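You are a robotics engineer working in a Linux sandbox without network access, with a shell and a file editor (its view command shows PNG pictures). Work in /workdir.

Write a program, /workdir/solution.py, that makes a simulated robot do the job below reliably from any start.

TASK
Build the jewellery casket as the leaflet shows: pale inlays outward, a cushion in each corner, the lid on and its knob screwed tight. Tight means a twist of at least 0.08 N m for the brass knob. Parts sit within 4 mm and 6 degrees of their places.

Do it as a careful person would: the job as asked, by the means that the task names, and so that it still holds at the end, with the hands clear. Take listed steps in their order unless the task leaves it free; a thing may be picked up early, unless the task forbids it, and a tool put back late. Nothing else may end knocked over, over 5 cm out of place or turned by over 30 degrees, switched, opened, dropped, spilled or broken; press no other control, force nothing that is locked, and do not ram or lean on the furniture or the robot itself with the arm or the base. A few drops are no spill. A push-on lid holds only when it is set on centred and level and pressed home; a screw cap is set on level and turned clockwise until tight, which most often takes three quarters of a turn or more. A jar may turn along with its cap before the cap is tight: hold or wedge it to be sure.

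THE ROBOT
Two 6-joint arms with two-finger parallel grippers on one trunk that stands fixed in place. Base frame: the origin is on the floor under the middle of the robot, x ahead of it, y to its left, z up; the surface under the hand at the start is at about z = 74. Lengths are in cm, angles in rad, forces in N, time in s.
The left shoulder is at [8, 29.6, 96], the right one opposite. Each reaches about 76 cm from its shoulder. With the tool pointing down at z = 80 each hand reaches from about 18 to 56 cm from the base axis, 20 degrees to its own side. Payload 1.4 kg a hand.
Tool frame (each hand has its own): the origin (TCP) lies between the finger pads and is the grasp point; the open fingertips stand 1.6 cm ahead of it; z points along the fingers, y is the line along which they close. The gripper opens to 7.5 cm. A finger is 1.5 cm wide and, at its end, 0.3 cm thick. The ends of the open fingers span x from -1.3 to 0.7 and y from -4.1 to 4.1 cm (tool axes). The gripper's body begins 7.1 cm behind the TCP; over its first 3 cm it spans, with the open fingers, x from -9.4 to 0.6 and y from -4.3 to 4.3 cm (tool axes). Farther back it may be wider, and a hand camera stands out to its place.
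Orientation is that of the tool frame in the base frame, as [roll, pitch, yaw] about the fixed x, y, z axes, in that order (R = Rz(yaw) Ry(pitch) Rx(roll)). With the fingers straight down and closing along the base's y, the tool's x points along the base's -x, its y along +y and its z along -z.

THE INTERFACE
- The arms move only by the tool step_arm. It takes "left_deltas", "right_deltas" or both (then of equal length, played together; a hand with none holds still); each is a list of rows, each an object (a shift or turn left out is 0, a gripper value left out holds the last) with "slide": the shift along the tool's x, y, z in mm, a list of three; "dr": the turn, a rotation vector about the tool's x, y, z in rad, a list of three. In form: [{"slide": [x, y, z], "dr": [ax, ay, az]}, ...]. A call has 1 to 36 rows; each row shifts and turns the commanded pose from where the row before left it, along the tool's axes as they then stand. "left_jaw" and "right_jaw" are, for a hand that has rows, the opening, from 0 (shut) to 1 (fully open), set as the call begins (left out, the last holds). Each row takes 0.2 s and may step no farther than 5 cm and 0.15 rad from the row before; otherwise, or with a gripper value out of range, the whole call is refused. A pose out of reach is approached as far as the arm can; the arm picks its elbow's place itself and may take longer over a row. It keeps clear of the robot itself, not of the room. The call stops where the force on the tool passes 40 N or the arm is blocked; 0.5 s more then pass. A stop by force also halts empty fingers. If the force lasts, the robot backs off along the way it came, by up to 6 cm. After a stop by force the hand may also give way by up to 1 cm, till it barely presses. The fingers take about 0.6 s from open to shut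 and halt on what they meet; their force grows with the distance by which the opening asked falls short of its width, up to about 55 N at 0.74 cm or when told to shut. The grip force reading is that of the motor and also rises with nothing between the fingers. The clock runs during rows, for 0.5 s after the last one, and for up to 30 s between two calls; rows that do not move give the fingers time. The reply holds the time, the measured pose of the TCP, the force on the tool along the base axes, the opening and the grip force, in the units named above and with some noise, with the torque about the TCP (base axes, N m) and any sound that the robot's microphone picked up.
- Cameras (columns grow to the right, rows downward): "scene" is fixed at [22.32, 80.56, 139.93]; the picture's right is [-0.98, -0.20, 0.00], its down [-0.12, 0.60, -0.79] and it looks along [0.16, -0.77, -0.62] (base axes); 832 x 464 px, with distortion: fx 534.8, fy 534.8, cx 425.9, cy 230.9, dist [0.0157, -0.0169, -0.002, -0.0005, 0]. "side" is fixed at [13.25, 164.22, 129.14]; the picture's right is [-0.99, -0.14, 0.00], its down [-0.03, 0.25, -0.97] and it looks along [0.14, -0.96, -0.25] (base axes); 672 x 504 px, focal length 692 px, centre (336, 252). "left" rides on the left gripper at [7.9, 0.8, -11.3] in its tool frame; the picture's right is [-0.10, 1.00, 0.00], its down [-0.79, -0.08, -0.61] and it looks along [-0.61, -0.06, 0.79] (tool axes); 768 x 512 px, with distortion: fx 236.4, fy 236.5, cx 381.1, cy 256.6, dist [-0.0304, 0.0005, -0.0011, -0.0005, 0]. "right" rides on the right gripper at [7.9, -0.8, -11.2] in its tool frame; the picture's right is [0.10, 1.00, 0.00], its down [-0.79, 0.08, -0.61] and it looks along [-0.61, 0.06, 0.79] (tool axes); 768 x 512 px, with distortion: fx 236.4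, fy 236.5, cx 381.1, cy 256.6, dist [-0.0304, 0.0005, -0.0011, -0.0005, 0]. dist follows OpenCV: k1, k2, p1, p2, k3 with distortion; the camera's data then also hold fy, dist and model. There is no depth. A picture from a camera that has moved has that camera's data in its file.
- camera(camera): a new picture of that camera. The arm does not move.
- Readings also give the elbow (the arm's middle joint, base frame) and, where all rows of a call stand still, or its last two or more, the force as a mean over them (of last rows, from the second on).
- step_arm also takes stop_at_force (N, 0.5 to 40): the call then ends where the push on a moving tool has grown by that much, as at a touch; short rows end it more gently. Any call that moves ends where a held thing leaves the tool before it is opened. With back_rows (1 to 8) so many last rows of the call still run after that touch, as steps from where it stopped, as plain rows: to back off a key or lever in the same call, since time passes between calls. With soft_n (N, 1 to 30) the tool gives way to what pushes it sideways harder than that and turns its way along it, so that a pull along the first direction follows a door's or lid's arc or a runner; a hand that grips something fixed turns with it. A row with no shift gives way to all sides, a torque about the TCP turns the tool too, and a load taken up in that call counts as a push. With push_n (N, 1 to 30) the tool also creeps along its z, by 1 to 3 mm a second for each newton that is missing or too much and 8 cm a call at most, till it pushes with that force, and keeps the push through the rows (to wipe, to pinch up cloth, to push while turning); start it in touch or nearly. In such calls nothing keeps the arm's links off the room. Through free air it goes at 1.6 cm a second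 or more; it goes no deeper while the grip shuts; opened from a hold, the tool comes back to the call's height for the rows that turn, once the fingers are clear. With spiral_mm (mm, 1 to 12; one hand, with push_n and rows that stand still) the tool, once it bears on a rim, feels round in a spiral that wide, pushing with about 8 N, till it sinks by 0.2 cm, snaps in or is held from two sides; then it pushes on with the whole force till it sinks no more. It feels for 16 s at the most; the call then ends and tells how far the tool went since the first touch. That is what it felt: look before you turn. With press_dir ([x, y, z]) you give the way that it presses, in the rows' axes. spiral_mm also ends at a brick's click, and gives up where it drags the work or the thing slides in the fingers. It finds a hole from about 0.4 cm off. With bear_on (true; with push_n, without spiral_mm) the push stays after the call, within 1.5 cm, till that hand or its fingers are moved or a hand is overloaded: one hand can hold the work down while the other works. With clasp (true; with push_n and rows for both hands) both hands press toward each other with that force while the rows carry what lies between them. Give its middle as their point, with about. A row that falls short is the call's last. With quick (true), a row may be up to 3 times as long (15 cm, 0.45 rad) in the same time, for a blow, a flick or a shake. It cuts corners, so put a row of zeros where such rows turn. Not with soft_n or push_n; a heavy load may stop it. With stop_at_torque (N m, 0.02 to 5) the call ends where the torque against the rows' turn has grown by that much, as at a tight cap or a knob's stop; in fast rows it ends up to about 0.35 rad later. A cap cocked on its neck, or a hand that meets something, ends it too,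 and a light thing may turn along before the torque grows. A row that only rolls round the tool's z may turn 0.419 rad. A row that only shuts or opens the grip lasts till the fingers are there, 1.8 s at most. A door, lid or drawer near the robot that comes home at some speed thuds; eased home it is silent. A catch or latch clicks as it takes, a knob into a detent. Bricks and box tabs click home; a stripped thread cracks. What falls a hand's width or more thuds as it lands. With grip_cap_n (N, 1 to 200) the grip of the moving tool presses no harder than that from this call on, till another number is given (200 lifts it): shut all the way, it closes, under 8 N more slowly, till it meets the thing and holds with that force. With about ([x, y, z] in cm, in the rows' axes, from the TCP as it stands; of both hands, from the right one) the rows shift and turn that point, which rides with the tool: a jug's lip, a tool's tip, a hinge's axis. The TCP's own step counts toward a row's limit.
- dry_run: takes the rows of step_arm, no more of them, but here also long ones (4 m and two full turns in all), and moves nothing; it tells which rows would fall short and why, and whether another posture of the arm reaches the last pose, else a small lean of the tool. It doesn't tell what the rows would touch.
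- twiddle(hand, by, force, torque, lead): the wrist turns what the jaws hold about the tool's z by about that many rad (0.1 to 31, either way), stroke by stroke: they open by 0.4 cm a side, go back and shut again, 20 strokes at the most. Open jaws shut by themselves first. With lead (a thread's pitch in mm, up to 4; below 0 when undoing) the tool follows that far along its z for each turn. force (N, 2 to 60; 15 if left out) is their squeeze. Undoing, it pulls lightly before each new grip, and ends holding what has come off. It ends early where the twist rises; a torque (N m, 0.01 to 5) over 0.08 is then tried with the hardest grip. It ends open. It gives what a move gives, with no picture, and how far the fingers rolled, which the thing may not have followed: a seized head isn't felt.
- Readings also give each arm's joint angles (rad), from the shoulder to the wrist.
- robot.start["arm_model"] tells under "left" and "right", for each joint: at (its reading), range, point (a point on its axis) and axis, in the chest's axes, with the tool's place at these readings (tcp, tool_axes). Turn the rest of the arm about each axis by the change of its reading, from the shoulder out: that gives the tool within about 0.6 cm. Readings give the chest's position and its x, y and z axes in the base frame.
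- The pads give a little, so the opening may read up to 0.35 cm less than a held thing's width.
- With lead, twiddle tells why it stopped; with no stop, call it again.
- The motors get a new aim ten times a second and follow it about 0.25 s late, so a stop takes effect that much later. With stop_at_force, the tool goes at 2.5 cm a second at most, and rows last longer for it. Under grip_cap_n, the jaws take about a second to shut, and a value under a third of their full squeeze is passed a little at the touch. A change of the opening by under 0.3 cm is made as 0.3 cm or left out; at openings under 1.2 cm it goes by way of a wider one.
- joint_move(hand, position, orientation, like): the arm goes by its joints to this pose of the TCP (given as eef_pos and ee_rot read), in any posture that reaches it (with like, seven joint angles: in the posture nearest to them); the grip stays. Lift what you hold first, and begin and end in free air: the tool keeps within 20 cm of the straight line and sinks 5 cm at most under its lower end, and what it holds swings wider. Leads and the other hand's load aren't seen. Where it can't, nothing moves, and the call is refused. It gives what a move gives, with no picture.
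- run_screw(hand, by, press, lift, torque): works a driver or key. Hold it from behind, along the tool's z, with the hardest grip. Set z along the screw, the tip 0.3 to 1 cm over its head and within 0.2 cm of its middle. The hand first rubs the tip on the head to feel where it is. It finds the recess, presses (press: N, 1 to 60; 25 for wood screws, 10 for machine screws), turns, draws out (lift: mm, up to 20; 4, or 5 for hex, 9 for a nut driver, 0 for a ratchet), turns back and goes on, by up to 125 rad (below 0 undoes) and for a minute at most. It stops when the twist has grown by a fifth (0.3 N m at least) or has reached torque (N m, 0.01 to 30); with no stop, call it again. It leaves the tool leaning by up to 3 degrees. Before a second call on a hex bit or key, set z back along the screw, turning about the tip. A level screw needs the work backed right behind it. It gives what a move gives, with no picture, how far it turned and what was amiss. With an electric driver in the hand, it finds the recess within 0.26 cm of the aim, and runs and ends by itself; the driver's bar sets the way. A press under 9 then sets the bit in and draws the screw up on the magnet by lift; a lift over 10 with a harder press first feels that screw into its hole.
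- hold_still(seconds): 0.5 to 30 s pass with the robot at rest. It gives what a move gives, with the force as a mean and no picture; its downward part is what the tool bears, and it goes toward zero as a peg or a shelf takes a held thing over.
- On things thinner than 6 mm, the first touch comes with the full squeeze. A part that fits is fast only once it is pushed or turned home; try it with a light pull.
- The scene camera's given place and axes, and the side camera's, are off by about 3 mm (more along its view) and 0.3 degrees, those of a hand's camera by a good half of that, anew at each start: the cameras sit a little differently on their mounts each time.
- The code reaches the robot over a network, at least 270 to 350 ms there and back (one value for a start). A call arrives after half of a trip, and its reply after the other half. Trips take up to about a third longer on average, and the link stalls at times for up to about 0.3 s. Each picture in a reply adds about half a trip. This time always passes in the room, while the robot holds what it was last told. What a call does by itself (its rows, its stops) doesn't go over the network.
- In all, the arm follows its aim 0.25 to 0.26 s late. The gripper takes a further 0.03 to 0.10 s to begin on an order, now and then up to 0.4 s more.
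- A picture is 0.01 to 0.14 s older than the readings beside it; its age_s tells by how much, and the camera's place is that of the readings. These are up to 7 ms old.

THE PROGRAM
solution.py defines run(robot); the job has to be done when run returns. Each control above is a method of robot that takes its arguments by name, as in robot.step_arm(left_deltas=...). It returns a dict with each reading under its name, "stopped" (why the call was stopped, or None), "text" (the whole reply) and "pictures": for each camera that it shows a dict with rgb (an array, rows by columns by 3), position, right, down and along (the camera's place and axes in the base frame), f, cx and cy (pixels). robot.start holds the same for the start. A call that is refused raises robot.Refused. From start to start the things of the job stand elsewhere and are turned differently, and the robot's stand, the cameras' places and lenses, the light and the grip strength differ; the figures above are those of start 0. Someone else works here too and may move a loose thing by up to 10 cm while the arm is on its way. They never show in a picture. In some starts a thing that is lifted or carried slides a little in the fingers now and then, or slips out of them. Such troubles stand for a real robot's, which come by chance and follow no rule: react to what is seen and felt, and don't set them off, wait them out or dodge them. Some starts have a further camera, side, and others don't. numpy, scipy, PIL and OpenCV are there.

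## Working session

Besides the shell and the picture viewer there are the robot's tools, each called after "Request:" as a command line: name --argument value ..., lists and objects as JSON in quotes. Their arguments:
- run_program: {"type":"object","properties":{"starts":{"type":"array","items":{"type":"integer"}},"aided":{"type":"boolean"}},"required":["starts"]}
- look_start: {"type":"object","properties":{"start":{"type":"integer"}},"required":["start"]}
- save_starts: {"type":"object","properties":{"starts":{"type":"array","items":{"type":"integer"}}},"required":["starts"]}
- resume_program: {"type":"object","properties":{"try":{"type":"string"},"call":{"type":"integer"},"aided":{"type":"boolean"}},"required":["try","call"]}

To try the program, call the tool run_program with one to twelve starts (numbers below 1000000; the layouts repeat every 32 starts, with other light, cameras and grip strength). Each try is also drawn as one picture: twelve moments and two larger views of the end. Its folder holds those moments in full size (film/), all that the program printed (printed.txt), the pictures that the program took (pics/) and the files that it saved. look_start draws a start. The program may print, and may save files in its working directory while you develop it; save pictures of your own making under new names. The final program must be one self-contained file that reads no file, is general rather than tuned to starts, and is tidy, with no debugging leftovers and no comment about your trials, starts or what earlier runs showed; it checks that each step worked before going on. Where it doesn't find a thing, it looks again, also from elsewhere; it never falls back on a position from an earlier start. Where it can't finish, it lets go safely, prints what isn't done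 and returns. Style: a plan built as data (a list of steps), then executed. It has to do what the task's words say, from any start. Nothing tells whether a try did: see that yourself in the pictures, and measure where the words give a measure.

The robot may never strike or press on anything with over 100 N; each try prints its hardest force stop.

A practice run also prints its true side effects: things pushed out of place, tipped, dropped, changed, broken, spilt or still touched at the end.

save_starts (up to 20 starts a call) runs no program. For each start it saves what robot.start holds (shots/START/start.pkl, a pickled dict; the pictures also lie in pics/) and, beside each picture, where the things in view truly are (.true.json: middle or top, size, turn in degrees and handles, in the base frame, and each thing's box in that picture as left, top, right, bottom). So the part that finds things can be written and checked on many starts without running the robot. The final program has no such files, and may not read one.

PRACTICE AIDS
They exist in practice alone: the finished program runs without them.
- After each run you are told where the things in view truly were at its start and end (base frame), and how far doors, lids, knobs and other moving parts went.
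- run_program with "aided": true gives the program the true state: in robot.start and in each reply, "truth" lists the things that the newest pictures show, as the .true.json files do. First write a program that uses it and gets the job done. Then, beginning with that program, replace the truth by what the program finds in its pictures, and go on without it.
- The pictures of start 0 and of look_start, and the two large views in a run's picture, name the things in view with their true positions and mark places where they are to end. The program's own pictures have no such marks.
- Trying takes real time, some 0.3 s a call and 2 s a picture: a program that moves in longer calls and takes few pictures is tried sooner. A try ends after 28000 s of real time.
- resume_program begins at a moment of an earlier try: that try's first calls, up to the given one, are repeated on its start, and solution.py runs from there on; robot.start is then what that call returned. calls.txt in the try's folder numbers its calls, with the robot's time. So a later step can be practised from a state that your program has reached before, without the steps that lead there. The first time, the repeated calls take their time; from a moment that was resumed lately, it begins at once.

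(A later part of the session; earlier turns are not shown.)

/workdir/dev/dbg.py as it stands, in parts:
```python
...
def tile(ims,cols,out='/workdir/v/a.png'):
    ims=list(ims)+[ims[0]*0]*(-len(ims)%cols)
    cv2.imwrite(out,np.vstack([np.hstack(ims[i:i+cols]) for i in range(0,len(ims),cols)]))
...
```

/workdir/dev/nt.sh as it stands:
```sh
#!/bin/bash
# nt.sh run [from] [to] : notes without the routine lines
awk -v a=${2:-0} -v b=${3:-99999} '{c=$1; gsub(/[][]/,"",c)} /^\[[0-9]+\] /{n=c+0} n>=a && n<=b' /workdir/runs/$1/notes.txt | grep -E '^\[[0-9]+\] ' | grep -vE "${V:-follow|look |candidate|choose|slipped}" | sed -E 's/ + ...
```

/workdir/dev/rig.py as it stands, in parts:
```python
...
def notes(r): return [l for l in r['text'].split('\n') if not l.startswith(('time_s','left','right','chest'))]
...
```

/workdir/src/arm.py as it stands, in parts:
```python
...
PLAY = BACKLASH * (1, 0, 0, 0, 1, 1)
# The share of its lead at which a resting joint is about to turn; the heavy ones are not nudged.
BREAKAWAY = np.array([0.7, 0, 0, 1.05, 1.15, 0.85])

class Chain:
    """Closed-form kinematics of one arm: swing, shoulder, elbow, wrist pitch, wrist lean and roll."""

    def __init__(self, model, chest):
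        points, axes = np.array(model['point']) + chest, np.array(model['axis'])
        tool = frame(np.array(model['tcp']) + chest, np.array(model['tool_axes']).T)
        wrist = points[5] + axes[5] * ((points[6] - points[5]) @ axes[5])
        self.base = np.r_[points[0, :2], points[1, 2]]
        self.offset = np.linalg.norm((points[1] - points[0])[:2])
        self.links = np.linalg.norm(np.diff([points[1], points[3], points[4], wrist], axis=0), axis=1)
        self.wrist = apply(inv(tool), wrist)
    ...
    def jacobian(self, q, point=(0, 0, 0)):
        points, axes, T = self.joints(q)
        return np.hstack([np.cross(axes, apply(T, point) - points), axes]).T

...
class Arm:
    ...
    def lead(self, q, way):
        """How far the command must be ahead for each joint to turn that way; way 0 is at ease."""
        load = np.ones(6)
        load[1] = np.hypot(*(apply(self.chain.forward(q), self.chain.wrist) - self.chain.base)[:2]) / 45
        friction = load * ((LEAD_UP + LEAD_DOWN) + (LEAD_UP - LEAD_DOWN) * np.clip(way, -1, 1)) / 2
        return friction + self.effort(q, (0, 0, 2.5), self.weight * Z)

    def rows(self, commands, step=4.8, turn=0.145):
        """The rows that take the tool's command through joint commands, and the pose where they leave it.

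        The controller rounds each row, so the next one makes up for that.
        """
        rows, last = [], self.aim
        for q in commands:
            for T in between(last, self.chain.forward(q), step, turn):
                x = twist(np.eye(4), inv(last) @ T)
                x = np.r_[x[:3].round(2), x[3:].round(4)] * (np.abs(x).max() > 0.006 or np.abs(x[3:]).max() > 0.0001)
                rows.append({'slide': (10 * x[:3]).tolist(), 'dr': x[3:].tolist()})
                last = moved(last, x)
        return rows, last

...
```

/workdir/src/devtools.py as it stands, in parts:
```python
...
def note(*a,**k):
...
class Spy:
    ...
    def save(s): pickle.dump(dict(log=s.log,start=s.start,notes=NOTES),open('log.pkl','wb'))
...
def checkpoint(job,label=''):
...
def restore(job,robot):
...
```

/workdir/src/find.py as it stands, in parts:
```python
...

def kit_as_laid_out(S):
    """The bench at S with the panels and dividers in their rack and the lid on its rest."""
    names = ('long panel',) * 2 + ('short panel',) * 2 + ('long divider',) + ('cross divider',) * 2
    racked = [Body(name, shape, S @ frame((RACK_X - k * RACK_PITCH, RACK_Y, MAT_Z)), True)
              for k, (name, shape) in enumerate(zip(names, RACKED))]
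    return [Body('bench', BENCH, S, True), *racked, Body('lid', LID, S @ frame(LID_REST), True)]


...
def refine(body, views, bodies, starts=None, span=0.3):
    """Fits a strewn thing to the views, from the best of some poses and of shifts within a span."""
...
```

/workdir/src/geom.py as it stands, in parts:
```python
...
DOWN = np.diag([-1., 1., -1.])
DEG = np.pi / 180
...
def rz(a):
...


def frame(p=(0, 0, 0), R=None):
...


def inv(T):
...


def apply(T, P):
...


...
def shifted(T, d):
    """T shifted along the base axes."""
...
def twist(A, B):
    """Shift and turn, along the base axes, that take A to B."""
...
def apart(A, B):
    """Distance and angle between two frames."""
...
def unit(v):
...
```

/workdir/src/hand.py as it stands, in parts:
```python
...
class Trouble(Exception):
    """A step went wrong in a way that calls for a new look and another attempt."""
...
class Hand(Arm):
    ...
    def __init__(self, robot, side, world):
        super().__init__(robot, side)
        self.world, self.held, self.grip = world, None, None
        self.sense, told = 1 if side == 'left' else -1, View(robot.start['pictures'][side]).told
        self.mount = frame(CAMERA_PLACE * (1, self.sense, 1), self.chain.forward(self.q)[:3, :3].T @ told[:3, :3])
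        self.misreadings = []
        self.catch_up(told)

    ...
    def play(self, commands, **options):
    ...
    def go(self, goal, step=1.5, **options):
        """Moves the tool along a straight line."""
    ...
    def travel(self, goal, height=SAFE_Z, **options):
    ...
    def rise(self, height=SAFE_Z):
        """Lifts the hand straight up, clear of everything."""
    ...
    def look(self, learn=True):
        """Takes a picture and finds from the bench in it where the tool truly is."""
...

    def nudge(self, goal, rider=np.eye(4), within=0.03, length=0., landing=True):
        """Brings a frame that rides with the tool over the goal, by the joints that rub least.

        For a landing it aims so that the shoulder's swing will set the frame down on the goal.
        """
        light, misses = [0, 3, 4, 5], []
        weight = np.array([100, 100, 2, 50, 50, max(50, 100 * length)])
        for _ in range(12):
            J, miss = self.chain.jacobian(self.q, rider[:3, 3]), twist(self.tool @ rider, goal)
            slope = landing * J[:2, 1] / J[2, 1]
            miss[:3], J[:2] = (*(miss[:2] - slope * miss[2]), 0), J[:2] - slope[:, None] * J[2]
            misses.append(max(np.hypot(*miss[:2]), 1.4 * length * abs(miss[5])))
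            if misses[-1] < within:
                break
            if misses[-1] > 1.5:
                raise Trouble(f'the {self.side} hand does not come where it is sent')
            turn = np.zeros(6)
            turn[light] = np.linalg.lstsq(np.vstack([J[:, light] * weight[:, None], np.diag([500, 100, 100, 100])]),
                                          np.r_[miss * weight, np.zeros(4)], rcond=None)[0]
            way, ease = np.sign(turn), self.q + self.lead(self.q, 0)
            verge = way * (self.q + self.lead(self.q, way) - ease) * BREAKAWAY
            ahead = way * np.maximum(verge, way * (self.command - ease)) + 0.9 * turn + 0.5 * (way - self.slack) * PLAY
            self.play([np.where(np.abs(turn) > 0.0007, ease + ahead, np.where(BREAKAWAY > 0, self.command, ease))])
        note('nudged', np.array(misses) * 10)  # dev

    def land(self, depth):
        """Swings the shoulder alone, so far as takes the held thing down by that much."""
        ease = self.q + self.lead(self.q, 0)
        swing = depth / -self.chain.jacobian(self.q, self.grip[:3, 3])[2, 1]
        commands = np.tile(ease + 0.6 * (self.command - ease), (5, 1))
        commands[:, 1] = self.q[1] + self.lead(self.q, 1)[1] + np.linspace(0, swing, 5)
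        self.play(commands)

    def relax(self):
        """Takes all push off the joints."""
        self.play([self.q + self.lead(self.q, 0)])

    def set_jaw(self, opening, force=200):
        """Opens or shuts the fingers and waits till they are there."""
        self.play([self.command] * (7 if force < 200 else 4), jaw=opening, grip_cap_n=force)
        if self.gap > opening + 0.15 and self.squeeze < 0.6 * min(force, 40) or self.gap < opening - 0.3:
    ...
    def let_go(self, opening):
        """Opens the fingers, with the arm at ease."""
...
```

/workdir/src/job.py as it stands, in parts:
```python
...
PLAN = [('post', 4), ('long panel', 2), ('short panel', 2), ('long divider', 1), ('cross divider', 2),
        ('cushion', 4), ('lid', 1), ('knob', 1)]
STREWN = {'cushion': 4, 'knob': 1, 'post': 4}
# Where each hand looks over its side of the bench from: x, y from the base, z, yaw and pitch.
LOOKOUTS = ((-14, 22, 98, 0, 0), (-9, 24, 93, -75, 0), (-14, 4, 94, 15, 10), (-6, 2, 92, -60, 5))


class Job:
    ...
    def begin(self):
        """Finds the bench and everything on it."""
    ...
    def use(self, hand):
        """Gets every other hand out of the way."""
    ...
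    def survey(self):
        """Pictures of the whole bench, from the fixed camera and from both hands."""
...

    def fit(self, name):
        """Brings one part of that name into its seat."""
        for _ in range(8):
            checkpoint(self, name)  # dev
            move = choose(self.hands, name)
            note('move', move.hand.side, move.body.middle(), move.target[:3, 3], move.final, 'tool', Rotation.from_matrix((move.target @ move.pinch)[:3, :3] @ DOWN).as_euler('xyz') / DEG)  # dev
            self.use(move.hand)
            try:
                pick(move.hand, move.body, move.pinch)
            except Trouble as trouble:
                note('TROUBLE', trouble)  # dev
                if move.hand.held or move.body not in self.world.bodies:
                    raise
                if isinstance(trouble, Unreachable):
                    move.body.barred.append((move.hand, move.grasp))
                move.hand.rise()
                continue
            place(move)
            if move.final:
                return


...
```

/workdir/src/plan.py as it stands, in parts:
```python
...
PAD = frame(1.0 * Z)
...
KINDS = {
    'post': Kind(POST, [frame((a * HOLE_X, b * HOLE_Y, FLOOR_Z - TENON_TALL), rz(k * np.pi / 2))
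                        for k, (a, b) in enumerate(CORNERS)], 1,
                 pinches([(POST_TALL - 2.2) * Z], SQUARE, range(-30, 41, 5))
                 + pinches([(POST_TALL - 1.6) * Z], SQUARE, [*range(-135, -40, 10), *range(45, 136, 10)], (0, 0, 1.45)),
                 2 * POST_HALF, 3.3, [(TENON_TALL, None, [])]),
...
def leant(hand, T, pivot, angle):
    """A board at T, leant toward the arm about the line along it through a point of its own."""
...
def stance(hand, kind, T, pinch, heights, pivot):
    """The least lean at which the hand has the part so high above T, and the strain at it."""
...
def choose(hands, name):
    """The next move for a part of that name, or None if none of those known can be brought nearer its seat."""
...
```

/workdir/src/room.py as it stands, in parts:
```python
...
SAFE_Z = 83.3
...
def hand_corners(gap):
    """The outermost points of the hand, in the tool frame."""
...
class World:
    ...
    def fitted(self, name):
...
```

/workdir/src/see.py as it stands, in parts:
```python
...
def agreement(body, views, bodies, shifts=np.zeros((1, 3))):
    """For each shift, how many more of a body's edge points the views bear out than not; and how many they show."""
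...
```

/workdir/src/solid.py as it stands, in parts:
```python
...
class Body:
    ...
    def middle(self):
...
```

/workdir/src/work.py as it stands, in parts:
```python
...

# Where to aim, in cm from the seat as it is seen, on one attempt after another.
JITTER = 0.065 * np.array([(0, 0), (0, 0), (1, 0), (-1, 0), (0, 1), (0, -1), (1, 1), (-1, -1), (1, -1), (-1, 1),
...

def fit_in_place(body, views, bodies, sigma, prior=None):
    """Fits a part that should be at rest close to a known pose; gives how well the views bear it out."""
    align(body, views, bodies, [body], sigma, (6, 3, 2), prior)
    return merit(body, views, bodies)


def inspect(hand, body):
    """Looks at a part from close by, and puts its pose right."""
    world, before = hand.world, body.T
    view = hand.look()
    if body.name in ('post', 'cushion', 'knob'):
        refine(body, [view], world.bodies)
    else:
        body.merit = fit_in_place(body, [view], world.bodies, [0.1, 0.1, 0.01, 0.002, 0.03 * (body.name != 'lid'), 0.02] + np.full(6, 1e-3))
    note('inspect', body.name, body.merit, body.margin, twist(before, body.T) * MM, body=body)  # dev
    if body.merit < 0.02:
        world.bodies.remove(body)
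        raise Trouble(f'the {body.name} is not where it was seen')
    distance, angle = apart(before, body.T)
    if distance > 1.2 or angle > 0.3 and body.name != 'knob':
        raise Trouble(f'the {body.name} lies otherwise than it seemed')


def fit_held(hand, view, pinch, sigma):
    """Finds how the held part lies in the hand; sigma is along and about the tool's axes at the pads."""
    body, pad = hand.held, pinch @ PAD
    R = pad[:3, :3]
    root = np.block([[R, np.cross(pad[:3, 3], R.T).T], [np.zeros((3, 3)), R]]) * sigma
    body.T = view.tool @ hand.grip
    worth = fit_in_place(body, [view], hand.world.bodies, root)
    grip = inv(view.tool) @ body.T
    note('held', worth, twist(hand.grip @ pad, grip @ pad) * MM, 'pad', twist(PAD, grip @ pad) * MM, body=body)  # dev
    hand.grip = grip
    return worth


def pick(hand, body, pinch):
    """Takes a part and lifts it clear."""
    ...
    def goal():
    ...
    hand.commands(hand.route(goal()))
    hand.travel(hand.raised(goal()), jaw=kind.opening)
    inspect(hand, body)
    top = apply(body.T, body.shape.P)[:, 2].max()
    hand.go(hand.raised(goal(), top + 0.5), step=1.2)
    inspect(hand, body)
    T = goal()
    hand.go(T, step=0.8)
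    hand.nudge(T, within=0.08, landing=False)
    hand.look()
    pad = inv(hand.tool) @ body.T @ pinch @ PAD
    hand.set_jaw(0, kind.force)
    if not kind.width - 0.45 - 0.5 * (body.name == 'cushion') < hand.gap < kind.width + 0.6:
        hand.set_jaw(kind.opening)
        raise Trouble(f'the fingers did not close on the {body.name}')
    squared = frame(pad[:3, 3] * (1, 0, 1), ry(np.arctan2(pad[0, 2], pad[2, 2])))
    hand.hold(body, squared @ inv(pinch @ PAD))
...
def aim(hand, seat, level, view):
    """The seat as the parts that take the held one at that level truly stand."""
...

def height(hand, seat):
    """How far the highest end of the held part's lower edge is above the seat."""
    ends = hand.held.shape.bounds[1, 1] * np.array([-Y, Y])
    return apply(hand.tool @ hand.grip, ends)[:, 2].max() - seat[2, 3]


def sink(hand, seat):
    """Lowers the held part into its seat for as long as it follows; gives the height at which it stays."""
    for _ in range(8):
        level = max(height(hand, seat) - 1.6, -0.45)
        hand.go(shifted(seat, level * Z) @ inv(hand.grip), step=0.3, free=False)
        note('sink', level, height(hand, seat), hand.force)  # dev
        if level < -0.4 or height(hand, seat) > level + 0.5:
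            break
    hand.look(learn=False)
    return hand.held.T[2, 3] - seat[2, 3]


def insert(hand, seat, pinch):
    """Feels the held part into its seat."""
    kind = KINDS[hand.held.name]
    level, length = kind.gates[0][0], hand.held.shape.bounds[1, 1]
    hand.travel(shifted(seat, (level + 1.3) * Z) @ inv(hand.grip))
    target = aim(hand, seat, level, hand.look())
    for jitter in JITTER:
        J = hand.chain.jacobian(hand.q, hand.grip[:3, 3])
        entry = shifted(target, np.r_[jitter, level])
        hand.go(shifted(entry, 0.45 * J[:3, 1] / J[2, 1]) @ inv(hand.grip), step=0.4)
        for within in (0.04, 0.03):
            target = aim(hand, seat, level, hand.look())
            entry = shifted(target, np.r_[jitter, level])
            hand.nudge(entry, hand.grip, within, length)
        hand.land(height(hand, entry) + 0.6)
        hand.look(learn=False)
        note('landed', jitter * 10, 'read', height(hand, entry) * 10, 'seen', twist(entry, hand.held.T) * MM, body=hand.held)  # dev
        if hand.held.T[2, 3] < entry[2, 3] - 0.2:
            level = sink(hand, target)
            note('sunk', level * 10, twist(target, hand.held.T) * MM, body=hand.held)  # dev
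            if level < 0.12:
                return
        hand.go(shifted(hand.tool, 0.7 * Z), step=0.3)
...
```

```bash
cd /workdir; python - <<'E'
import re
def sub(f,a,b,n=1):
    s=open(f).read(); assert s.count(a)>=1,(f,a); open(f,'w').write(s.replace(a,b) if n==0 else s.replace(a,b,n))
def between(f,a,b,new):
    s=open(f).read(); i=s.index(a); j=s.index(b,i) if b else len(s); open(f,'w').write(s[:i]+new+s[j:])
open('dev/ed.py','w').write('''def sub(f,a,b,n=1):
    f='/workdir/src/'+f+'.py'; s=open(f).read(); assert s.count(a)>=1,(f,a); assert n==0 or s.count(a)==1,(f,a,'many'); open(f,'w').write(s.replace(a,b))
def span(f,a,b,new):
    f='/workdir/src/'+f+'.py'; s=open(f).read(); i=s.index(a); j=s.index(b,i) if b else len(s); open(f,'w').write(s[:i]+new+s[j:])
''')
sub('src/arm.py',"x[3:].round(4)] * (np.abs(x).max() > 0.006 or np.abs(x[3:]).max() > 0.0001)","x[3:].round(3)] * (np.abs(x).max() > 0.006 or np.abs(x[3:]).max() > 0.0006)")
between('src/arm.py',"# The share of its lead at which","\n\nclass Chain","""# The joints that are nudged; a jolt of the command turns each by a share of what it has beyond its bite.
LIGHT = np.array([0, 3, 4, 5])
BITE, JOLT_SHARE = np.array([0.018, 0.018, 0.021, 0.015]), np.array([0.48, 0.42, 0.36, 0.42])
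""")
sub('src/hand.py',"self.misreadings = []","self.misreadings, self.bite = [], BITE.copy()")
between('src/hand.py',"    def nudge(","    def relax(",'''    def nudge(self, goal, rider=np.eye(4), within=0.03, length=0., landing=True):
        """Brings a frame that rides with the tool over the goal, by jolts of the joints that rub least.

        For a landing it aims so that the shoulder's swing will set the frame down on the goal.
        """
        weight = np.array([100, 100, 0, 10, 10, max(40, 100 * length)])
        log = []  # dev
        for k in range(16):
            J, miss = self.chain.jacobian(self.q, rider[:3, 3]), twist(self.tool @ rider, goal)
            if landing and miss[2] > -0.25:
                self.swing(0.55 + miss[2], rider)
                log.append('^')  # dev
                continue
            slope = landing * J[:2, 1] / J[2, 1]
            miss[:2], J[:2] = miss[:2] - slope * miss[2], J[:2] - slope[:, None] * J[2]
            off = np.hypot(*miss[:2]) + 0.7 * max(length, 0.4) * abs(miss[5])
            log.append(round(off * 10, 1))  # dev
            if off < within * (1 + k / 12):
                break
            if off > 2.5:
                raise Trouble(f'the {self.side} hand does not come where it is sent')
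            A = np.vstack([J[:, LIGHT] * weight[:, None], np.diag([1500, 100, 100, 100])])
            turn = np.linalg.lstsq(A, np.r_[miss * weight, np.zeros(4)], rcond=None)[0]
            way = np.sign(turn) * (np.abs(turn) * np.linalg.norm(A[:6], axis=0) > 40 * within)
            turn = np.abs(turn) + (1 - way * self.slack[LIGHT]) * PLAY[LIGHT]
            before, ease, jolt = self.q, self.command.copy(), np.zeros(6)
            ease[LIGHT] = (self.q + self.lead(self.q, 0))[LIGHT]
            jolt[LIGHT] = way * (self.bite + np.minimum(turn / JOLT_SHARE, turn + 0.016))
            self.play([ease + jolt, ease + jolt * np.minimum(1, np.bincount(LIGHT, 0.7 * turn) / (np.abs(jolt) + 1e-9))])
            short = (turn - way * (self.q - before)[LIGHT]) * np.abs(way) * (turn < 0.012)
            self.bite = (self.bite + np.clip(0.5 * short, -0.002, 0.002)).clip(BITE - 0.008, BITE + 0.012)
            NOTES.append((STATE['calls'], ('jolt',), dict(side=self.side, q=before, way=way, turn=turn, jolt=jolt, got=self.q - before)))  # dev
        note('nudged', *log, 'hover', -10 * miss[2])  # dev

    def swing(self, rise, rider):
        """Swings the shoulder alone, so far as takes the rider up by that much; after a rise it is left at ease."""
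        turn = rise / self.chain.jacobian(self.q, rider[:3, 3])[2, 1]
        commands = np.tile(self.command, (8, 1))
        commands[:, 1] = self.q[1] + self.lead(self.q, np.sign(turn))[1] + np.minimum(np.arange(8) / 4, 1) * turn
        commands[-1, 1] = self.q[1] + turn + self.lead(self.q, 0)[1]
        self.play(commands[:8 if rise > 0 else 6])

''')
between('src/work.py',"# Where to aim, in cm","def fit_in_place",'''CLEARANCE = 0.055


class Search:
    """Where a seat may truly be against where it is seen: across, along and turned, in its own frame."""

    def __init__(self, half):
        self.half = half
        spread = np.array([0.04, 0.04, min(0.025 / half[1], 0.015)])
        self.guesses = np.random.default_rng(0).standard_t(3, (1500, 3)) * spread
        self.weight = np.ones(len(self.guesses))

    def chance(self, tried, blur):
        """For each attempt and each guess, how likely the part is to go in."""
        off = np.abs(tried[:, None] - self.guesses)
        excess = off[..., :2] + off[..., 2:] * self.half[::-1] - CLEARANCE
        return (0.5 - 0.5 * np.tanh(excess / blur)).prod(-1)

    def best(self):
        options = self.guesses[:300] * (1, 1, 0.7)
        return options[(self.chance(options, 0.04) @ self.weight).argmax()]

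    def blocked(self, tried):
        self.weight *= 1 - 0.85 * self.chance(tried[None], 0.025)[0]


''')
between('src/work.py',"def inspect(","def fit_held",'''def inspect(hand, body):
    """Looks at a part from close by, and puts its pose right."""
    world, before = hand.world, body.T
    view = hand.look()
    if body.name in STREWN:
        refine(body, [view], world.bodies, span=0.45 if view.sure else 1.35)
    else:
        body.merit = fit_in_place(body, [view], world.bodies, [0.1, 0.1, 0.01, 0.002, 0.03 * (body.name != 'lid'), 0.02] + np.full(6, 1e-3))
    note('inspect', body.name, body.merit, body.margin, agreement(body, [view], world.bodies)[1], twist(before, body.T) * MM, body=body)  # dev
    if body.merit < 0.02:
        body.T = before
    distance, angle = apart(before, body.T)
    if distance > 1.5 or angle > 0.3 and body.name != 'knob':
        raise Trouble(f'the {body.name} lies otherwise than it seemed')
    return body.merit >= 0.02


''')
sub('src/work.py','''    inspect(hand, body)
    top =''','''    seen = inspect(hand, body)
    top =''')
sub('src/work.py','''    inspect(hand, body)
    T = goal()''','''    if not (inspect(hand, body) or seen):
        hand.world.bodies.remove(body)
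        raise Trouble(f'the {body.name} is not where it was seen')
    T = goal()''')
sub('src/work.py',"hand.nudge(T, within=0.08, landing=False)","hand.nudge(T, within=0.1, landing=False)")
between('src/work.py',"def height(",None,'''def height(hand, seat):
    """How far the highest end of the held part's lower edge is above the seat."""
    ends = hand.held.shape.bounds[1, 1] * np.array([-Y, Y])
    return apply(hand.tool @ hand.grip, ends)[:, 2].max() - seat[2, 3]


def check_grip(hand):
    """Makes sure that the fingers still have what they took."""
    body = hand.held
    if hand.gap < KINDS[body.name].width - 0.45 - 0.5 * (body.name == 'cushion'):
        hand.held, hand.weight = None, 0
        hand.world.bodies.remove(body)
        raise Trouble(f'the {body.name} has slipped from the fingers')


def sink(hand, seat, rider):
    """Lowers the held part into its seat for as long as it follows; gives the height at which it stays."""
    for _ in range(8):
        level = max(height(hand, seat) - 1.4, -0.45)
        hand.go(shifted(seat, level * Z) @ inv(rider), step=0.3, free=False)
        note('sink', level, height(hand, seat), hand.force)  # dev
        if level < -0.4 or height(hand, seat) > level + 0.6:
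            break
    hand.look(learn=False)
    return hand.held.T[2, 3] - seat[2, 3]


def hover(hand, seat, level, pinch, slant):
    """Brings the held part just over a level above its seat; gives the seat as it is seen from there."""
    for _ in range(2):
        J = hand.chain.jacobian(hand.q, hand.grip[:3, 3])
        hand.go(shifted(seat, level * Z + 0.6 * J[:3, 1] / J[2, 1]) @ inv(hand.grip @ slant), step=0.4)
        view = hand.look()
        fit_held(hand, view, pinch, [0.04, 0.04, 0.02, 0.004, 0.006, 0.004])
        target = aim(hand, seat, level, view)
        if apart(hand.held.T @ slant, shifted(target, level * Z))[0] < 1.0:
            break
    return target


def insert(hand, seat, pinch):
    """Feels the held part into its seat: sets it down where the seat most likely is, till it goes in."""
    body, kind = hand.held, KINDS[hand.held.name]
    level, half = kind.gates[0][0], body.shape.bounds[1, :2] if body.name != 'post' else np.full(2, 0.43)
    lean, _ = stance(hand, kind, seat, pinch, (0, level + 0.8), np.zeros(3))
    slant = inv(leant(hand, seat, np.zeros(3), lean)) @ seat
    hand.travel(shifted(seat, (level + 1.3) * Z) @ inv(hand.grip @ slant))
    check_grip(hand)
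    fit_held(hand, hand.look(), pinch, [0.05, 0.05, 0.03, 0.006, 0.01, 0.008])
    search, drift = Search(half), np.zeros(3)
    note('insert', body.name, 'lean', lean / DEG, 'q', hand.q)  # dev
    for attempt in range(36):
        if attempt % 6 == 0:
            target = hover(hand, seat, level, pinch, slant)
        entry, rider, wish = shifted(target, level * Z), hand.grip @ slant, search.best()
        x, y, yaw = wish - drift
        hand.nudge(entry @ frame((x, y, 0), rz(yaw)), rider, 0.03 + 0.002 * half[1], half[1])
        hand.swing(-height(hand, entry) - 0.7, rider)
        check_grip(hand)
        read = twist(np.eye(4), inv(entry) @ hand.tool @ rider)  # dev
        view = hand.look(learn=False)
        landed = twist(np.eye(4), inv(entry) @ view.tool @ rider)
        note('landed', 'wish', wish * (10, 10, 57), 'seen', landed * MM, 'read', read[:3] * 10, body=body)  # dev
        if landed[2] < -0.25:
            left = sink(hand, target, rider)
            note('sunk', attempt, left * 10, twist(np.eye(4), inv(target) @ body.T) * MM, body=body)  # dev
            if left < 0.12 or lean > 0 and left < level - 0.4:
                return lean, left
            hand.go(shifted(target, (level + 0.6) * Z) @ inv(rider), step=0.3)
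        search.blocked(landed[[0, 1, 5]])
        drift += (landed[[0, 1, 5]] - wish).clip(-0.15, 0.15) / min(attempt + 2, 4)
    raise Trouble(f'the {body.name} does not go in')


def lower(hand, T):
    """Brings the held part down to a pose that needs no feeling for."""
    hand.travel(shifted(T, 1.5 * Z) @ inv(hand.grip))
    check_grip(hand)
    hand.look()
    hand.go(shifted(T, 0.5 * Z) @ inv(hand.grip), step=0.4)
    hand.nudge(T, hand.grip, 0.07)
    hand.swing(-height(hand, T) - 0.1, hand.grip)


def place(move):
    """Puts the held part at its target, lets go, and checks that it stays there."""
    hand, body, target = move.hand, move.body, move.target
    kind, lean, left = KINDS[body.name], 0, 0
    if not move.final:
        lower(hand, shifted(target, -0.1 * Z))
    elif body.name == 'cushion':
        tool = target @ inv(hand.grip)
        lower(hand, shifted(target, (RIM_Z - 0.1 - apply(tool, hand_corners(hand.gap))[:, 2].min()) * Z))
    else:
        lean, left = insert(hand, target, move.pinch)
    if left > 0.12:
        # The board leans in the mouth of its grooves: pushed upright between loose fingers, it slides down.
        pad = apply(hand.tool, PAD[:3, 3])
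        way = target[:3, 0] * ((target[:3, 3] - pad) @ target[:3, 0])
        hand.let_go(kind.width + 0.45 + 1.5 * np.tan(lean))
        hand.go(shifted(hand.tool, way + 0.3 * unit(way)), step=0.15)
        hand.set_jaw(kind.opening)
    else:
        hand.let_go(kind.opening - 0.7 * move.final)
    hand.rise(SAFE_Z + 0.5)
    body.T = target
    worth = fit_in_place(body, [hand.look()], hand.world.bodies, [0.15, 0.15, 0.02, 0.005, 0.005, 0.05])
    note('left', body.name, worth, twist(target, body.T) * MM, body=body)  # dev
    if move.final:
        body.seat = target
''')
sub('src/job.py',"STREWN = {'cushion': 4, 'knob': 1, 'post': 4}\n","")
sub('src/find.py',"\n\ndef kit_as_laid_out","\nSTREWN = {'cushion': 4, 'knob': 1, 'post': 4}\n\n\ndef kit_as_laid_out")
between('src/job.py',"    def fit(self",None,'''    def advance(self, name):
        """Brings one part of that name into its seat, or nearer to it."""
        checkpoint(self, name)  # dev
        move = choose(self.hands, name)
        if not move:
            self.search(self.survey())
            raise Trouble(f'no {name} is found that a hand can bring to its place')
        note('move', move.hand.side, move.body.middle(), move.target[:3, 3], move.final, 'tool', Rotation.from_matrix((move.target @ move.pinch)[:3, :3] @ DOWN).as_euler('xyz') / DEG)  # dev
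        self.use(move.hand)
        try:
            pick(move.hand, move.body, move.pinch)
            place(move)
        except Unreachable:
            move.body.barred.append((move.hand, move.grasp))
            raise

    def recover(self):
        """Gets the hands clear after a trouble, and empty."""
        for hand in self.busy:
            hand.rise()
            if hand.held:
                raise Exception('holding')  # dev


def run(robot):
    robot = Spy(robot)  # dev
    job = Job(robot)
    try:
        if not restore(job, robot):
            job.begin()
        for name, count in PLAN:
            troubles = 0
            while len(job.world.fitted(name)) < count:
                try:
                    job.advance(name)
                except Trouble as trouble:
                    note('TROUBLE', trouble)  # dev
                    troubles += 1
                    if troubles > 5:
                        raise
                    job.recover()
    except Exception:
        import traceback; note('CRASH', traceback.format_exc().replace('\\n', ' | ')[-700:])  # dev
    finally:
        robot.save()
''')
E
cat > solution.py <<'E'
import sys; sys.path.insert(0,'/workdir/src'); from job import *
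PLAN[:]=PLAN[:5]
E
python -c "
import sys; sys.path.insert(0,'src'); from job import *
s=Search(np.array([.35,7.44]))
for i in range(8):
    w=s.best(); print(w*(10,10,57)); s.blocked(w)
"
```

```text
[-0.03  0.02 -0.02]
[-0.03  0.02 -0.02]
[ 0.2  -0.07  0.01]
[-0.35 -0.03 -0.05]
[ 0.43  0.08 -0.08]
[-0.21  0.63 -0.02]
[-0.13 -0.68  0.1 ]
[-0.69 -0.    0.13]
```

Request:
run_program --starts '[0,3,22,26]'

```text
start 0: the program ran to its end; ended at 857 s after 576 calls; force stops 0; side effects: none; picture: runs/021_start0/film.png
truly, at the start (base frame, cm): corner post middle [40.5, 25.8, 78.2], turned 7.0 degrees; corner post middle [26.6, 26.7, 78.2], turned -94.0 degrees; corner post middle [22.3, 26.8, 77.1], turned -10.0 degrees; corner post middle [23.7, -16.6, 77.1], turned -48.0 degrees; long side panel middle [53.4, 34.5, 77.6], turned -90.0 degrees; long side panel middle [49.1, 34.5, 77.6], turned -90.0 degrees; short end panel middle [44.8, 34.5, 77.6], turned -90.0 degrees; short end panel middle [40.5, 34.5, 77.6], turned -90.0 degrees; long divider middle [36.2, 34.5, 76.8], turned -90.0 degrees; cross divider middle [31.9, 34.5, 76.8], turned -90.0 degrees; cross divider middle [27.6, 34.5, 76.8], turned -90.0 degrees; red velvet cushion middle [37.4, -18.9, 76.5], turned 177.0 degrees; red velvet cushion middle [28.7, -28.7, 76.0], turned 53.0 degrees; red velvet cushion middle [25.0, -7.8, 76.5], turned 69.0 degrees; red velvet cushion middle [23.4, 8.8, 76.2], turned 131.0 degrees; casket lid middle [48.7, -15.0, 77.5], turned -90.0 degrees
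truly, at the end (base frame, cm): corner post middle [50.6, 18.0, 78.6], turned 0.0 degrees; corner post middle [50.6, 2.0, 78.6], turned -91.0 degrees; corner post middle [39.3, 18.1, 78.6], turned 90.0 degrees; corner post middle [39.3, 2.1, 78.6], turned -180.0 degrees; long side panel middle [39.3, 10.1, 79.2], turned -90.0 degrees; long side panel middle [50.6, 10.1, 79.2], turned 90.0 degrees; short end panel middle [45.0, 2.0, 79.2], turned 0.0 degrees; short end panel middle [45.0, 18.0, 79.2], turned -180.0 degrees; long divider middle [45.0, 10.1, 78.4], turned -90.0 degrees; cross divider middle [45.1, 7.5, 78.4], turned 0.0 degrees; cross divider middle [45.1, 12.7, 78.4], turned 0.0 degrees; red velvet cushion middle [37.4, -18.9, 76.5], turned 177.0 degrees; red velvet cushion middle [28.7, -28.7, 76.0], turned 53.0 degrees; red velvet cushion middle [25.0, -7.8, 76.5], turned 69.0 degrees; red velvet cushion middle [23.3, 8.8, 76.1], turned 132.0 degrees; casket lid middle [48.7, -15.0, 77.5], turned -90.0 degrees

start 3: the program ran to its end; ended at 1541 s after 1018 calls; force stops 0; side effects: none; picture: runs/021_start3/film.png
truly, at the start (base frame, cm): corner post middle [26.8, 10.6, 77.1], turned 128.0 degrees; corner post middle [27.0, 1.5, 77.1], turned -111.0 degrees; corner post middle [31.1, -7.4, 78.2], turned 57.0 degrees; corner post middle [36.1, 14.5, 78.2], turned 32.0 degrees; long side panel middle [58.4, 24.5, 77.6], turned -90.0 degrees; long side panel middle [54.1, 24.5, 77.6], turned -90.0 degrees; short end panel middle [49.8, 24.5, 77.6], turned -90.0 degrees; short end panel middle [45.5, 24.5, 77.6], turned -90.0 degrees; long divider middle [41.2, 24.5, 76.8], turned -90.0 degrees; cross divider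 middle [36.9, 24.5, 76.8], turned -90.0 degrees; cross divider middle [32.6, 24.5, 76.8], turned -90.0 degrees; red velvet cushion middle [34.5, -38.0, 76.2], turned -117.0 degrees; red velvet cushion middle [42.6, -24.7, 76.5], turned -143.0 degrees; red velvet cushion middle [27.2, -21.2, 75.9], turned 161.0 degrees; red velvet cushion middle [30.9, -30.6, 76.5], turned 178.0 degrees; casket lid middle [53.7, -25.0, 77.5], turned -90.0 degrees
truly, at the end (base frame, cm): corner post middle [44.4, 8.1, 78.6], turned 89.0 degrees; corner post middle [44.4, -8.0, 78.6], turned -180.0 degrees; corner post middle [55.6, -8.0, 78.6], turned -90.0 degrees; corner post middle [55.6, 8.1, 78.6], turned 0.0 degrees; long side panel middle [44.3, 0.0, 79.2], turned -90.0 degrees; long side panel middle [55.6, 0.1, 79.2], turned 90.0 degrees; short end panel middle [50.0, 8.1, 79.2], turned -180.0 degrees; short end panel middle [50.0, -8.0, 79.2], turned 0.0 degrees; long divider middle [50.0, 0.1, 78.4], turned -90.0 degrees; cross divider middle [50.0, 2.6, 78.4], turned 1.0 degrees; cross divider middle [50.0, -2.6, 78.4], turned 0.0 degrees; red velvet cushion middle [34.5, -38.1, 76.2], turned -116.0 degrees; red velvet cushion middle [42.6, -24.7, 76.5], turned -143.0 degrees; red velvet cushion middle [27.2, -21.2, 75.9], turned 161.0 degrees; red velvet cushion middle [30.9, -30.6, 76.5], turned 178.0 degrees; casket lid middle [53.7, -25.0, 77.5], turned -90.0 degrees

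start 22: the program ran to its end; ended at 626 s after 324 calls; force stops 0; side effects: jc post is still touched; picture: runs/021_start22/film.png
truly, at the start (base frame, cm): corner post middle [22.0, 19.7, 77.1], turned -117.0 degrees; corner post middle [33.5, 14.0, 78.2], turned 134.0 degrees; corner post middle [32.1, 18.2, 78.2], turned 85.0 degrees; corner post middle [33.1, -5.7, 78.2], turned 154.0 degrees; long side panel middle [53.4, 34.5, 77.6], turned -90.0 degrees; long side panel middle [49.1, 34.5, 77.6], turned -90.0 degrees; short end panel middle [44.8, 34.5, 77.6], turned -90.0 degrees; short end panel middle [40.5, 34.5, 77.6], turned -90.0 degrees; long divider middle [36.2, 34.5, 76.8], turned -90.0 degrees; cross divider middle [31.9, 34.5, 76.8], turned -90.0 degrees; cross divider middle [27.6, 34.5, 76.8], turned -90.0 degrees; red velvet cushion middle [38.3, -28.8, 76.0], turned -34.0 degrees; red velvet cushion middle [34.3, -11.7, 76.5], turned -85.0 degrees; red velvet cushion middle [26.3, -2.8, 76.5], turned 121.0 degrees; red velvet cushion middle [24.6, -17.1, 76.5], turned 47.0 degrees; casket lid middle [48.7, -15.0, 77.5], turned -90.0 degrees
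truly, at the end (base frame, cm): corner post middle [22.0, 19.7, 77.1], turned -117.0 degrees; corner post middle [33.5, 14.0, 78.2], turned 134.0 degrees; corner post middle [32.1, 18.2, 78.2], turned 85.0 degrees; corner post middle [50.3, 1.8, 86.3], turned -86.0 degrees; long side panel middle [53.4, 34.5, 77.6], turned -90.0 degrees; long side panel middle [49.1, 34.5, 77.6], turned -90.0 degrees; short end panel middle [44.8, 34.5, 77.6], turned -90.0 degrees; short end panel middle [40.5, 34.5, 77.6], turned -90.0 degrees; long divider middle [36.2, 34.5, 76.8], turned -90.0 degrees; cross divider middle [31.9, 34.5, 76.8], turned -90.0 degrees; cross divider middle [27.6, 34.5, 76.8], turned -90.0 degrees; red velvet cushion middle [38.3, -28.9, 76.0], turned -34.0 degrees; red velvet cushion middle [34.3, -11.7, 76.5], turned -85.0 degrees; red velvet cushion middle [26.3, -2.8, 76.5], turned 121.0 degrees; red velvet cushion middle [24.6, -17.1, 76.5], turned 47.0 degrees; casket lid middle [48.7, -15.0, 77.5], turned -90.0 degrees

start 26: the program ran to its end; ended at 1194 s after 865 calls; force stops 0; side effects: jc side is still touched; picture: runs/021_start26/film.png
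truly, at the start (base frame, cm): corner post middle [25.6, 6.7, 78.2], turned 39.0 degrees; corner post middle [24.5, 16.6, 78.2], turned -55.0 degrees; corner post middle [39.3, 20.0, 78.2], turned 176.0 degrees; corner post middle [40.6, -33.1, 77.1], turned -20.0 degrees; long side panel middle [53.4, 29.5, 77.6], turned -90.0 degrees; long side panel middle [49.1, 29.5, 77.6], turned -90.0 degrees; short end panel middle [44.8, 29.5, 77.6], turned -90.0 degrees; short end panel middle [40.5, 29.5, 77.6], turned -90.0 degrees; long divider middle [36.2, 29.5, 76.8], turned -90.0 degrees; cross divider middle [31.9, 29.5, 76.8], turned -90.0 degrees; cross divider middle [27.6, 29.5, 76.8], turned -90.0 degrees; red velvet cushion middle [36.3, -16.0, 76.5], turned -90.0 degrees; red velvet cushion middle [36.3, -24.5, 76.5], turned -90.0 degrees; red velvet cushion middle [27.5, -33.0, 76.2], turned 119.0 degrees; red velvet cushion middle [29.5, -17.9, 76.5], turned -149.0 degrees; casket lid middle [48.7, -20.0, 77.5], turned -90.0 degrees
truly, at the end (base frame, cm): corner post middle [50.6, 13.0, 78.6], turned 1.0 degrees; corner post middle [39.4, -3.1, 78.6], turned -179.0 degrees; corner post middle [39.4, 12.9, 78.6], turned 90.0 degrees; corner post middle [50.6, -3.1, 78.6], turned -90.0 degrees; long side panel middle [50.6, 4.9, 79.2], turned 90.0 degrees; long side panel middle [39.3, 4.3, 85.4], turned -90.0 degrees; short end panel middle [44.8, 29.5, 77.6], turned -90.0 degrees; short end panel middle [40.5, 29.5, 77.6], turned -90.0 degrees; long divider middle [36.2, 29.5, 76.8], turned -90.0 degrees; cross divider middle [31.9, 29.5, 76.8], turned -90.0 degrees; cross divider middle [27.6, 29.5, 76.8], turned -90.0 degrees; red velvet cushion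 middle [36.3, -16.0, 76.5], turned -90.0 degrees; red velvet cushion middle [36.3, -24.5, 76.5], turned -90.0 degrees; red velvet cushion middle [27.5, -33.2, 76.1], turned 118.0 degrees; red velvet cushion middle [29.5, -17.9, 76.5], turned -148.0 degrees; casket lid middle [48.7, -20.0, 77.5], turned -90.0 degrees
```

```bash
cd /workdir
cat > dev/sum.py <<'E'
"""sum.py run : one line per start: per part  name lean pecks(left) ; troubles"""
import sys,glob,re
for d in sorted(glob.glob(f'/workdir/runs/{sys.argv[1]}_start*'),key=lambda d:int(d.split('start')[-1])):
    s=int(d.split('start')[-1]); out=f'{s}(L{s%32}):'; n=0
    try: lines=open(d+'/notes.txt').read().split('\n')
    except: continue
    for l in lines:
        m=re.match(r'\[(\d+)\] (\S+) ?(.*)',l)
        if not m: continue
        c,k,r=m.groups()
        if k=='CHECKPOINT': name=''.join(w[0] for w in r.split()).upper() if ' ' in r else r[0]; n=0; ck=c; lean=''
        if k=='move': side=r[0]+('' if 'True' in r else '*')
        if k=='insert': x=float(r.split('lean')[1].split()[0]); lean=f'~{x:.0f}' if x else ''
        if k=='landed': n+=1
        if k=='left': out+=f' {name}{side}{n if n else ""}{lean}'
        if k in('TROUBLE','CRASH','GIVEUP','DONE','EVENT'): out+=f'\n    [{ck}-{c}] {k} {name}{side}{n}{lean}: {r[-200:]} |'
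    print(out)
E
python dev/sum.py 021; V='follow|look |candidate|choose|slipped|nudged' dev/nt.sh 021_start22 30 | cut -c1-130 | head -60
```

```text
0(L0):
    [31-34] TROUBLE pr0: the right arm would not be let there | pl2 pl9 pl4 pl2 LPl1 LPl3 SPl1 SPl1 LDl1 CDl3 CDl1
3(L3): pr10 pl27 pr1 pl11 LPl1~8
    [623-626] TROUBLE LPl0: the left arm did not arrive | LPl1 SPl1 SPl3 LDl1 CDl7 CDl2
22(L22):
    [31-321] TROUBLE pr18: the right arm did not arrive |
    [31-324] CRASH pr18:  98, in run |     job.recover() |     ~~~~~~~~~~~^^ |   File "/workdir/src/job.py", line 79, in recover |     raise Exception('holding')  # dev |     ^^^^^^^^^^^^^^^^^^^^^^^^^^ | Exception: holding |  |
26(L26):
    [31-38] TROUBLE pl0: the post lies otherwise than it seemed | pl4 pr18
    [274-280] TROUBLE pl0: the post lies otherwise than it seemed | pl4 pl14 LPl1
    [548-863] TROUBLE LPl36: the long panel does not go in |
    [548-865] CRASH LPl36:  98, in run |     job.recover() |     ~~~~~~~~~~~^^ |   File "/workdir/src/job.py", line 79, in recover |     raise Exception('holding')  # dev |     ^^^^^^^^^^^^^^^^^^^^^^^^^^ | Exception: holding |  |
[31] CHECKPOINT post
[31] move right [33.57 -4.9 78.21] [51.03 2.85 75.45] True tool [0. -30. 90.18]
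[37] inspect post 0.391 0.205 66 [0.33 -0.09 0.01 -0.02 0.01 2.42]
[40] inspect post 0.319 0.346 54 [0.26 -0.48 0.03 -0.04 0.03 -1.56]
[45] jaw 0 200 -> 1.71 55.7
[50] held 0.32 [-0.1 -0.35 -0.01 0.04 0.01 -0.1] pad [0.68 -0.35 -0.4 0.04 -0.06 -0.1]
[53] held 0.268 [-0.09 0.08 -0.01 -0.01 -0.03 -0.] pad [0.59 -0.27 -0.4 0.03 -0.09 -0.11]
[53] insert post lean 0.0 q [0.56 1. 0.69 1.11 0.41 -0.96]
[56] held 0.232 [-0.02 -0.01 0. -0.01 -0. 0.] pad [0.57 -0.28 -0.4 0.02 -0.09 -0.1]
[59] landed wish [-0.03 0.02 -0.07] seen [1.45 -2.85 -0.25 -1.06 -0.37 0.13] read [1.68 -2.94 -1.48]
[66] landed wish [-0.03 0.02 -0.07] seen [-0.9 0.19 -0.9 -0.5 0.07 0.4] read [-0.44 -0.03 -1.84]
[70] landed wish [-0.03 0.02 -0.07] seen [-1.53 0.41 -1.65 -0.56 0.14 0.38] read [-0.83 -0.16 -2.63]
[88] landed wish [-0.03 0.02 -0.07] seen [0.42 -0.37 -0.34 -0.54 -0.18 0.25] read [1.02 -0.99 -1.53]
[97] landed wish [-0.03 0.19 0.08] seen [-1.06 -0.25 -1.07 -0.5 0.09 0.2] read [-0.63 -0.11 -1.96]
[111] landed wish [-0.03 0.19 0.08] seen [0.75 1.06 -0.34 -0.21 -0.45 0.03] read [0.71 0.75 -1.3]
[114] held 0.244 [0. -0.03 0.01 -0.02 0.02 0.01] pad [0.58 -0.31 -0.39 0. -0.07 -0.09]
[128] landed wish [-0.03 0.19 0.08] seen [-0.06 0.51 -0.39 -0.36 -0.66 0.07] read [0.05 0.27 -2.09]
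[143] landed wish [-0.13 -0.14 -0.1] seen [0.6 -2.28 -0.24 -0.75 -0.66 -0.03] read [0.75 -1.61 -2.01]
[155] landed wish [-0.13 -0.14 -0.1] seen [-0.33 -0.57 -0.4 -0.73 -0.56 0.13] read [0.24 -0.51 -2.51]
[172] landed wish [0.1 0.09 0.04] seen [1.53 -0.49 -0.47 -0.72 -0.85 0.43] read [1.19 -0.95 -2.24]
[190] landed wish [0.04 0.11 -0.08] seen [1.42 0.29 -0.41 -0.48 -0.7 0.71] read [0.39 -0.53 -2.39]
[208] landed wish [0.04 0.11 -0.08] seen [4.14 -2.57 -0.12 -0.99 -1.13 1.04] read [3.2 -3.06 -2.45]
[211] held 0.218 [0.06 -0.05 0.01 0.01 0.02 -0.01] pad [0.64 -0.36 -0.38 0.01 -0.06 -0.1]
[229] landed wish [0.04 0.11 -0.08] seen [1.45 -0.8 -0.34 -0.58 -0.64 0.81] read [2.32 -0.44 -2.19]
[247] landed wish [0.04 0.11 -0.08] seen [1.86 -3.91 -0.18 -0.91 -0.63 3.27] read [2.62 -4.63 -2.52]
[265] landed wish [0.04 0.11 -0.08] seen [-1.8 -4.88 -0.31 -0.81 0.65 5.71] read [-1. -5.44 -2.24]
[283] landed wish [0.04 0.11 -0.08] seen [2.61 -3.14 -0.23 -0.33 -0.2 6.31] read [2.45 -4.25 -2.23]
[301] landed wish [0.04 0.11 -0.08] seen [4.07 -6.61 -0.31 -0.88 0.27 8.04] read [4.07 -7.6 -2.96]
[319] landed wish [0.04 0.11 -0.08] seen [4.26 -6.58 -0.28 -1. 1.17 9.98] read [4.32 -7.58 -2.94]
[321] TROUBLE the right arm did not arrive
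```

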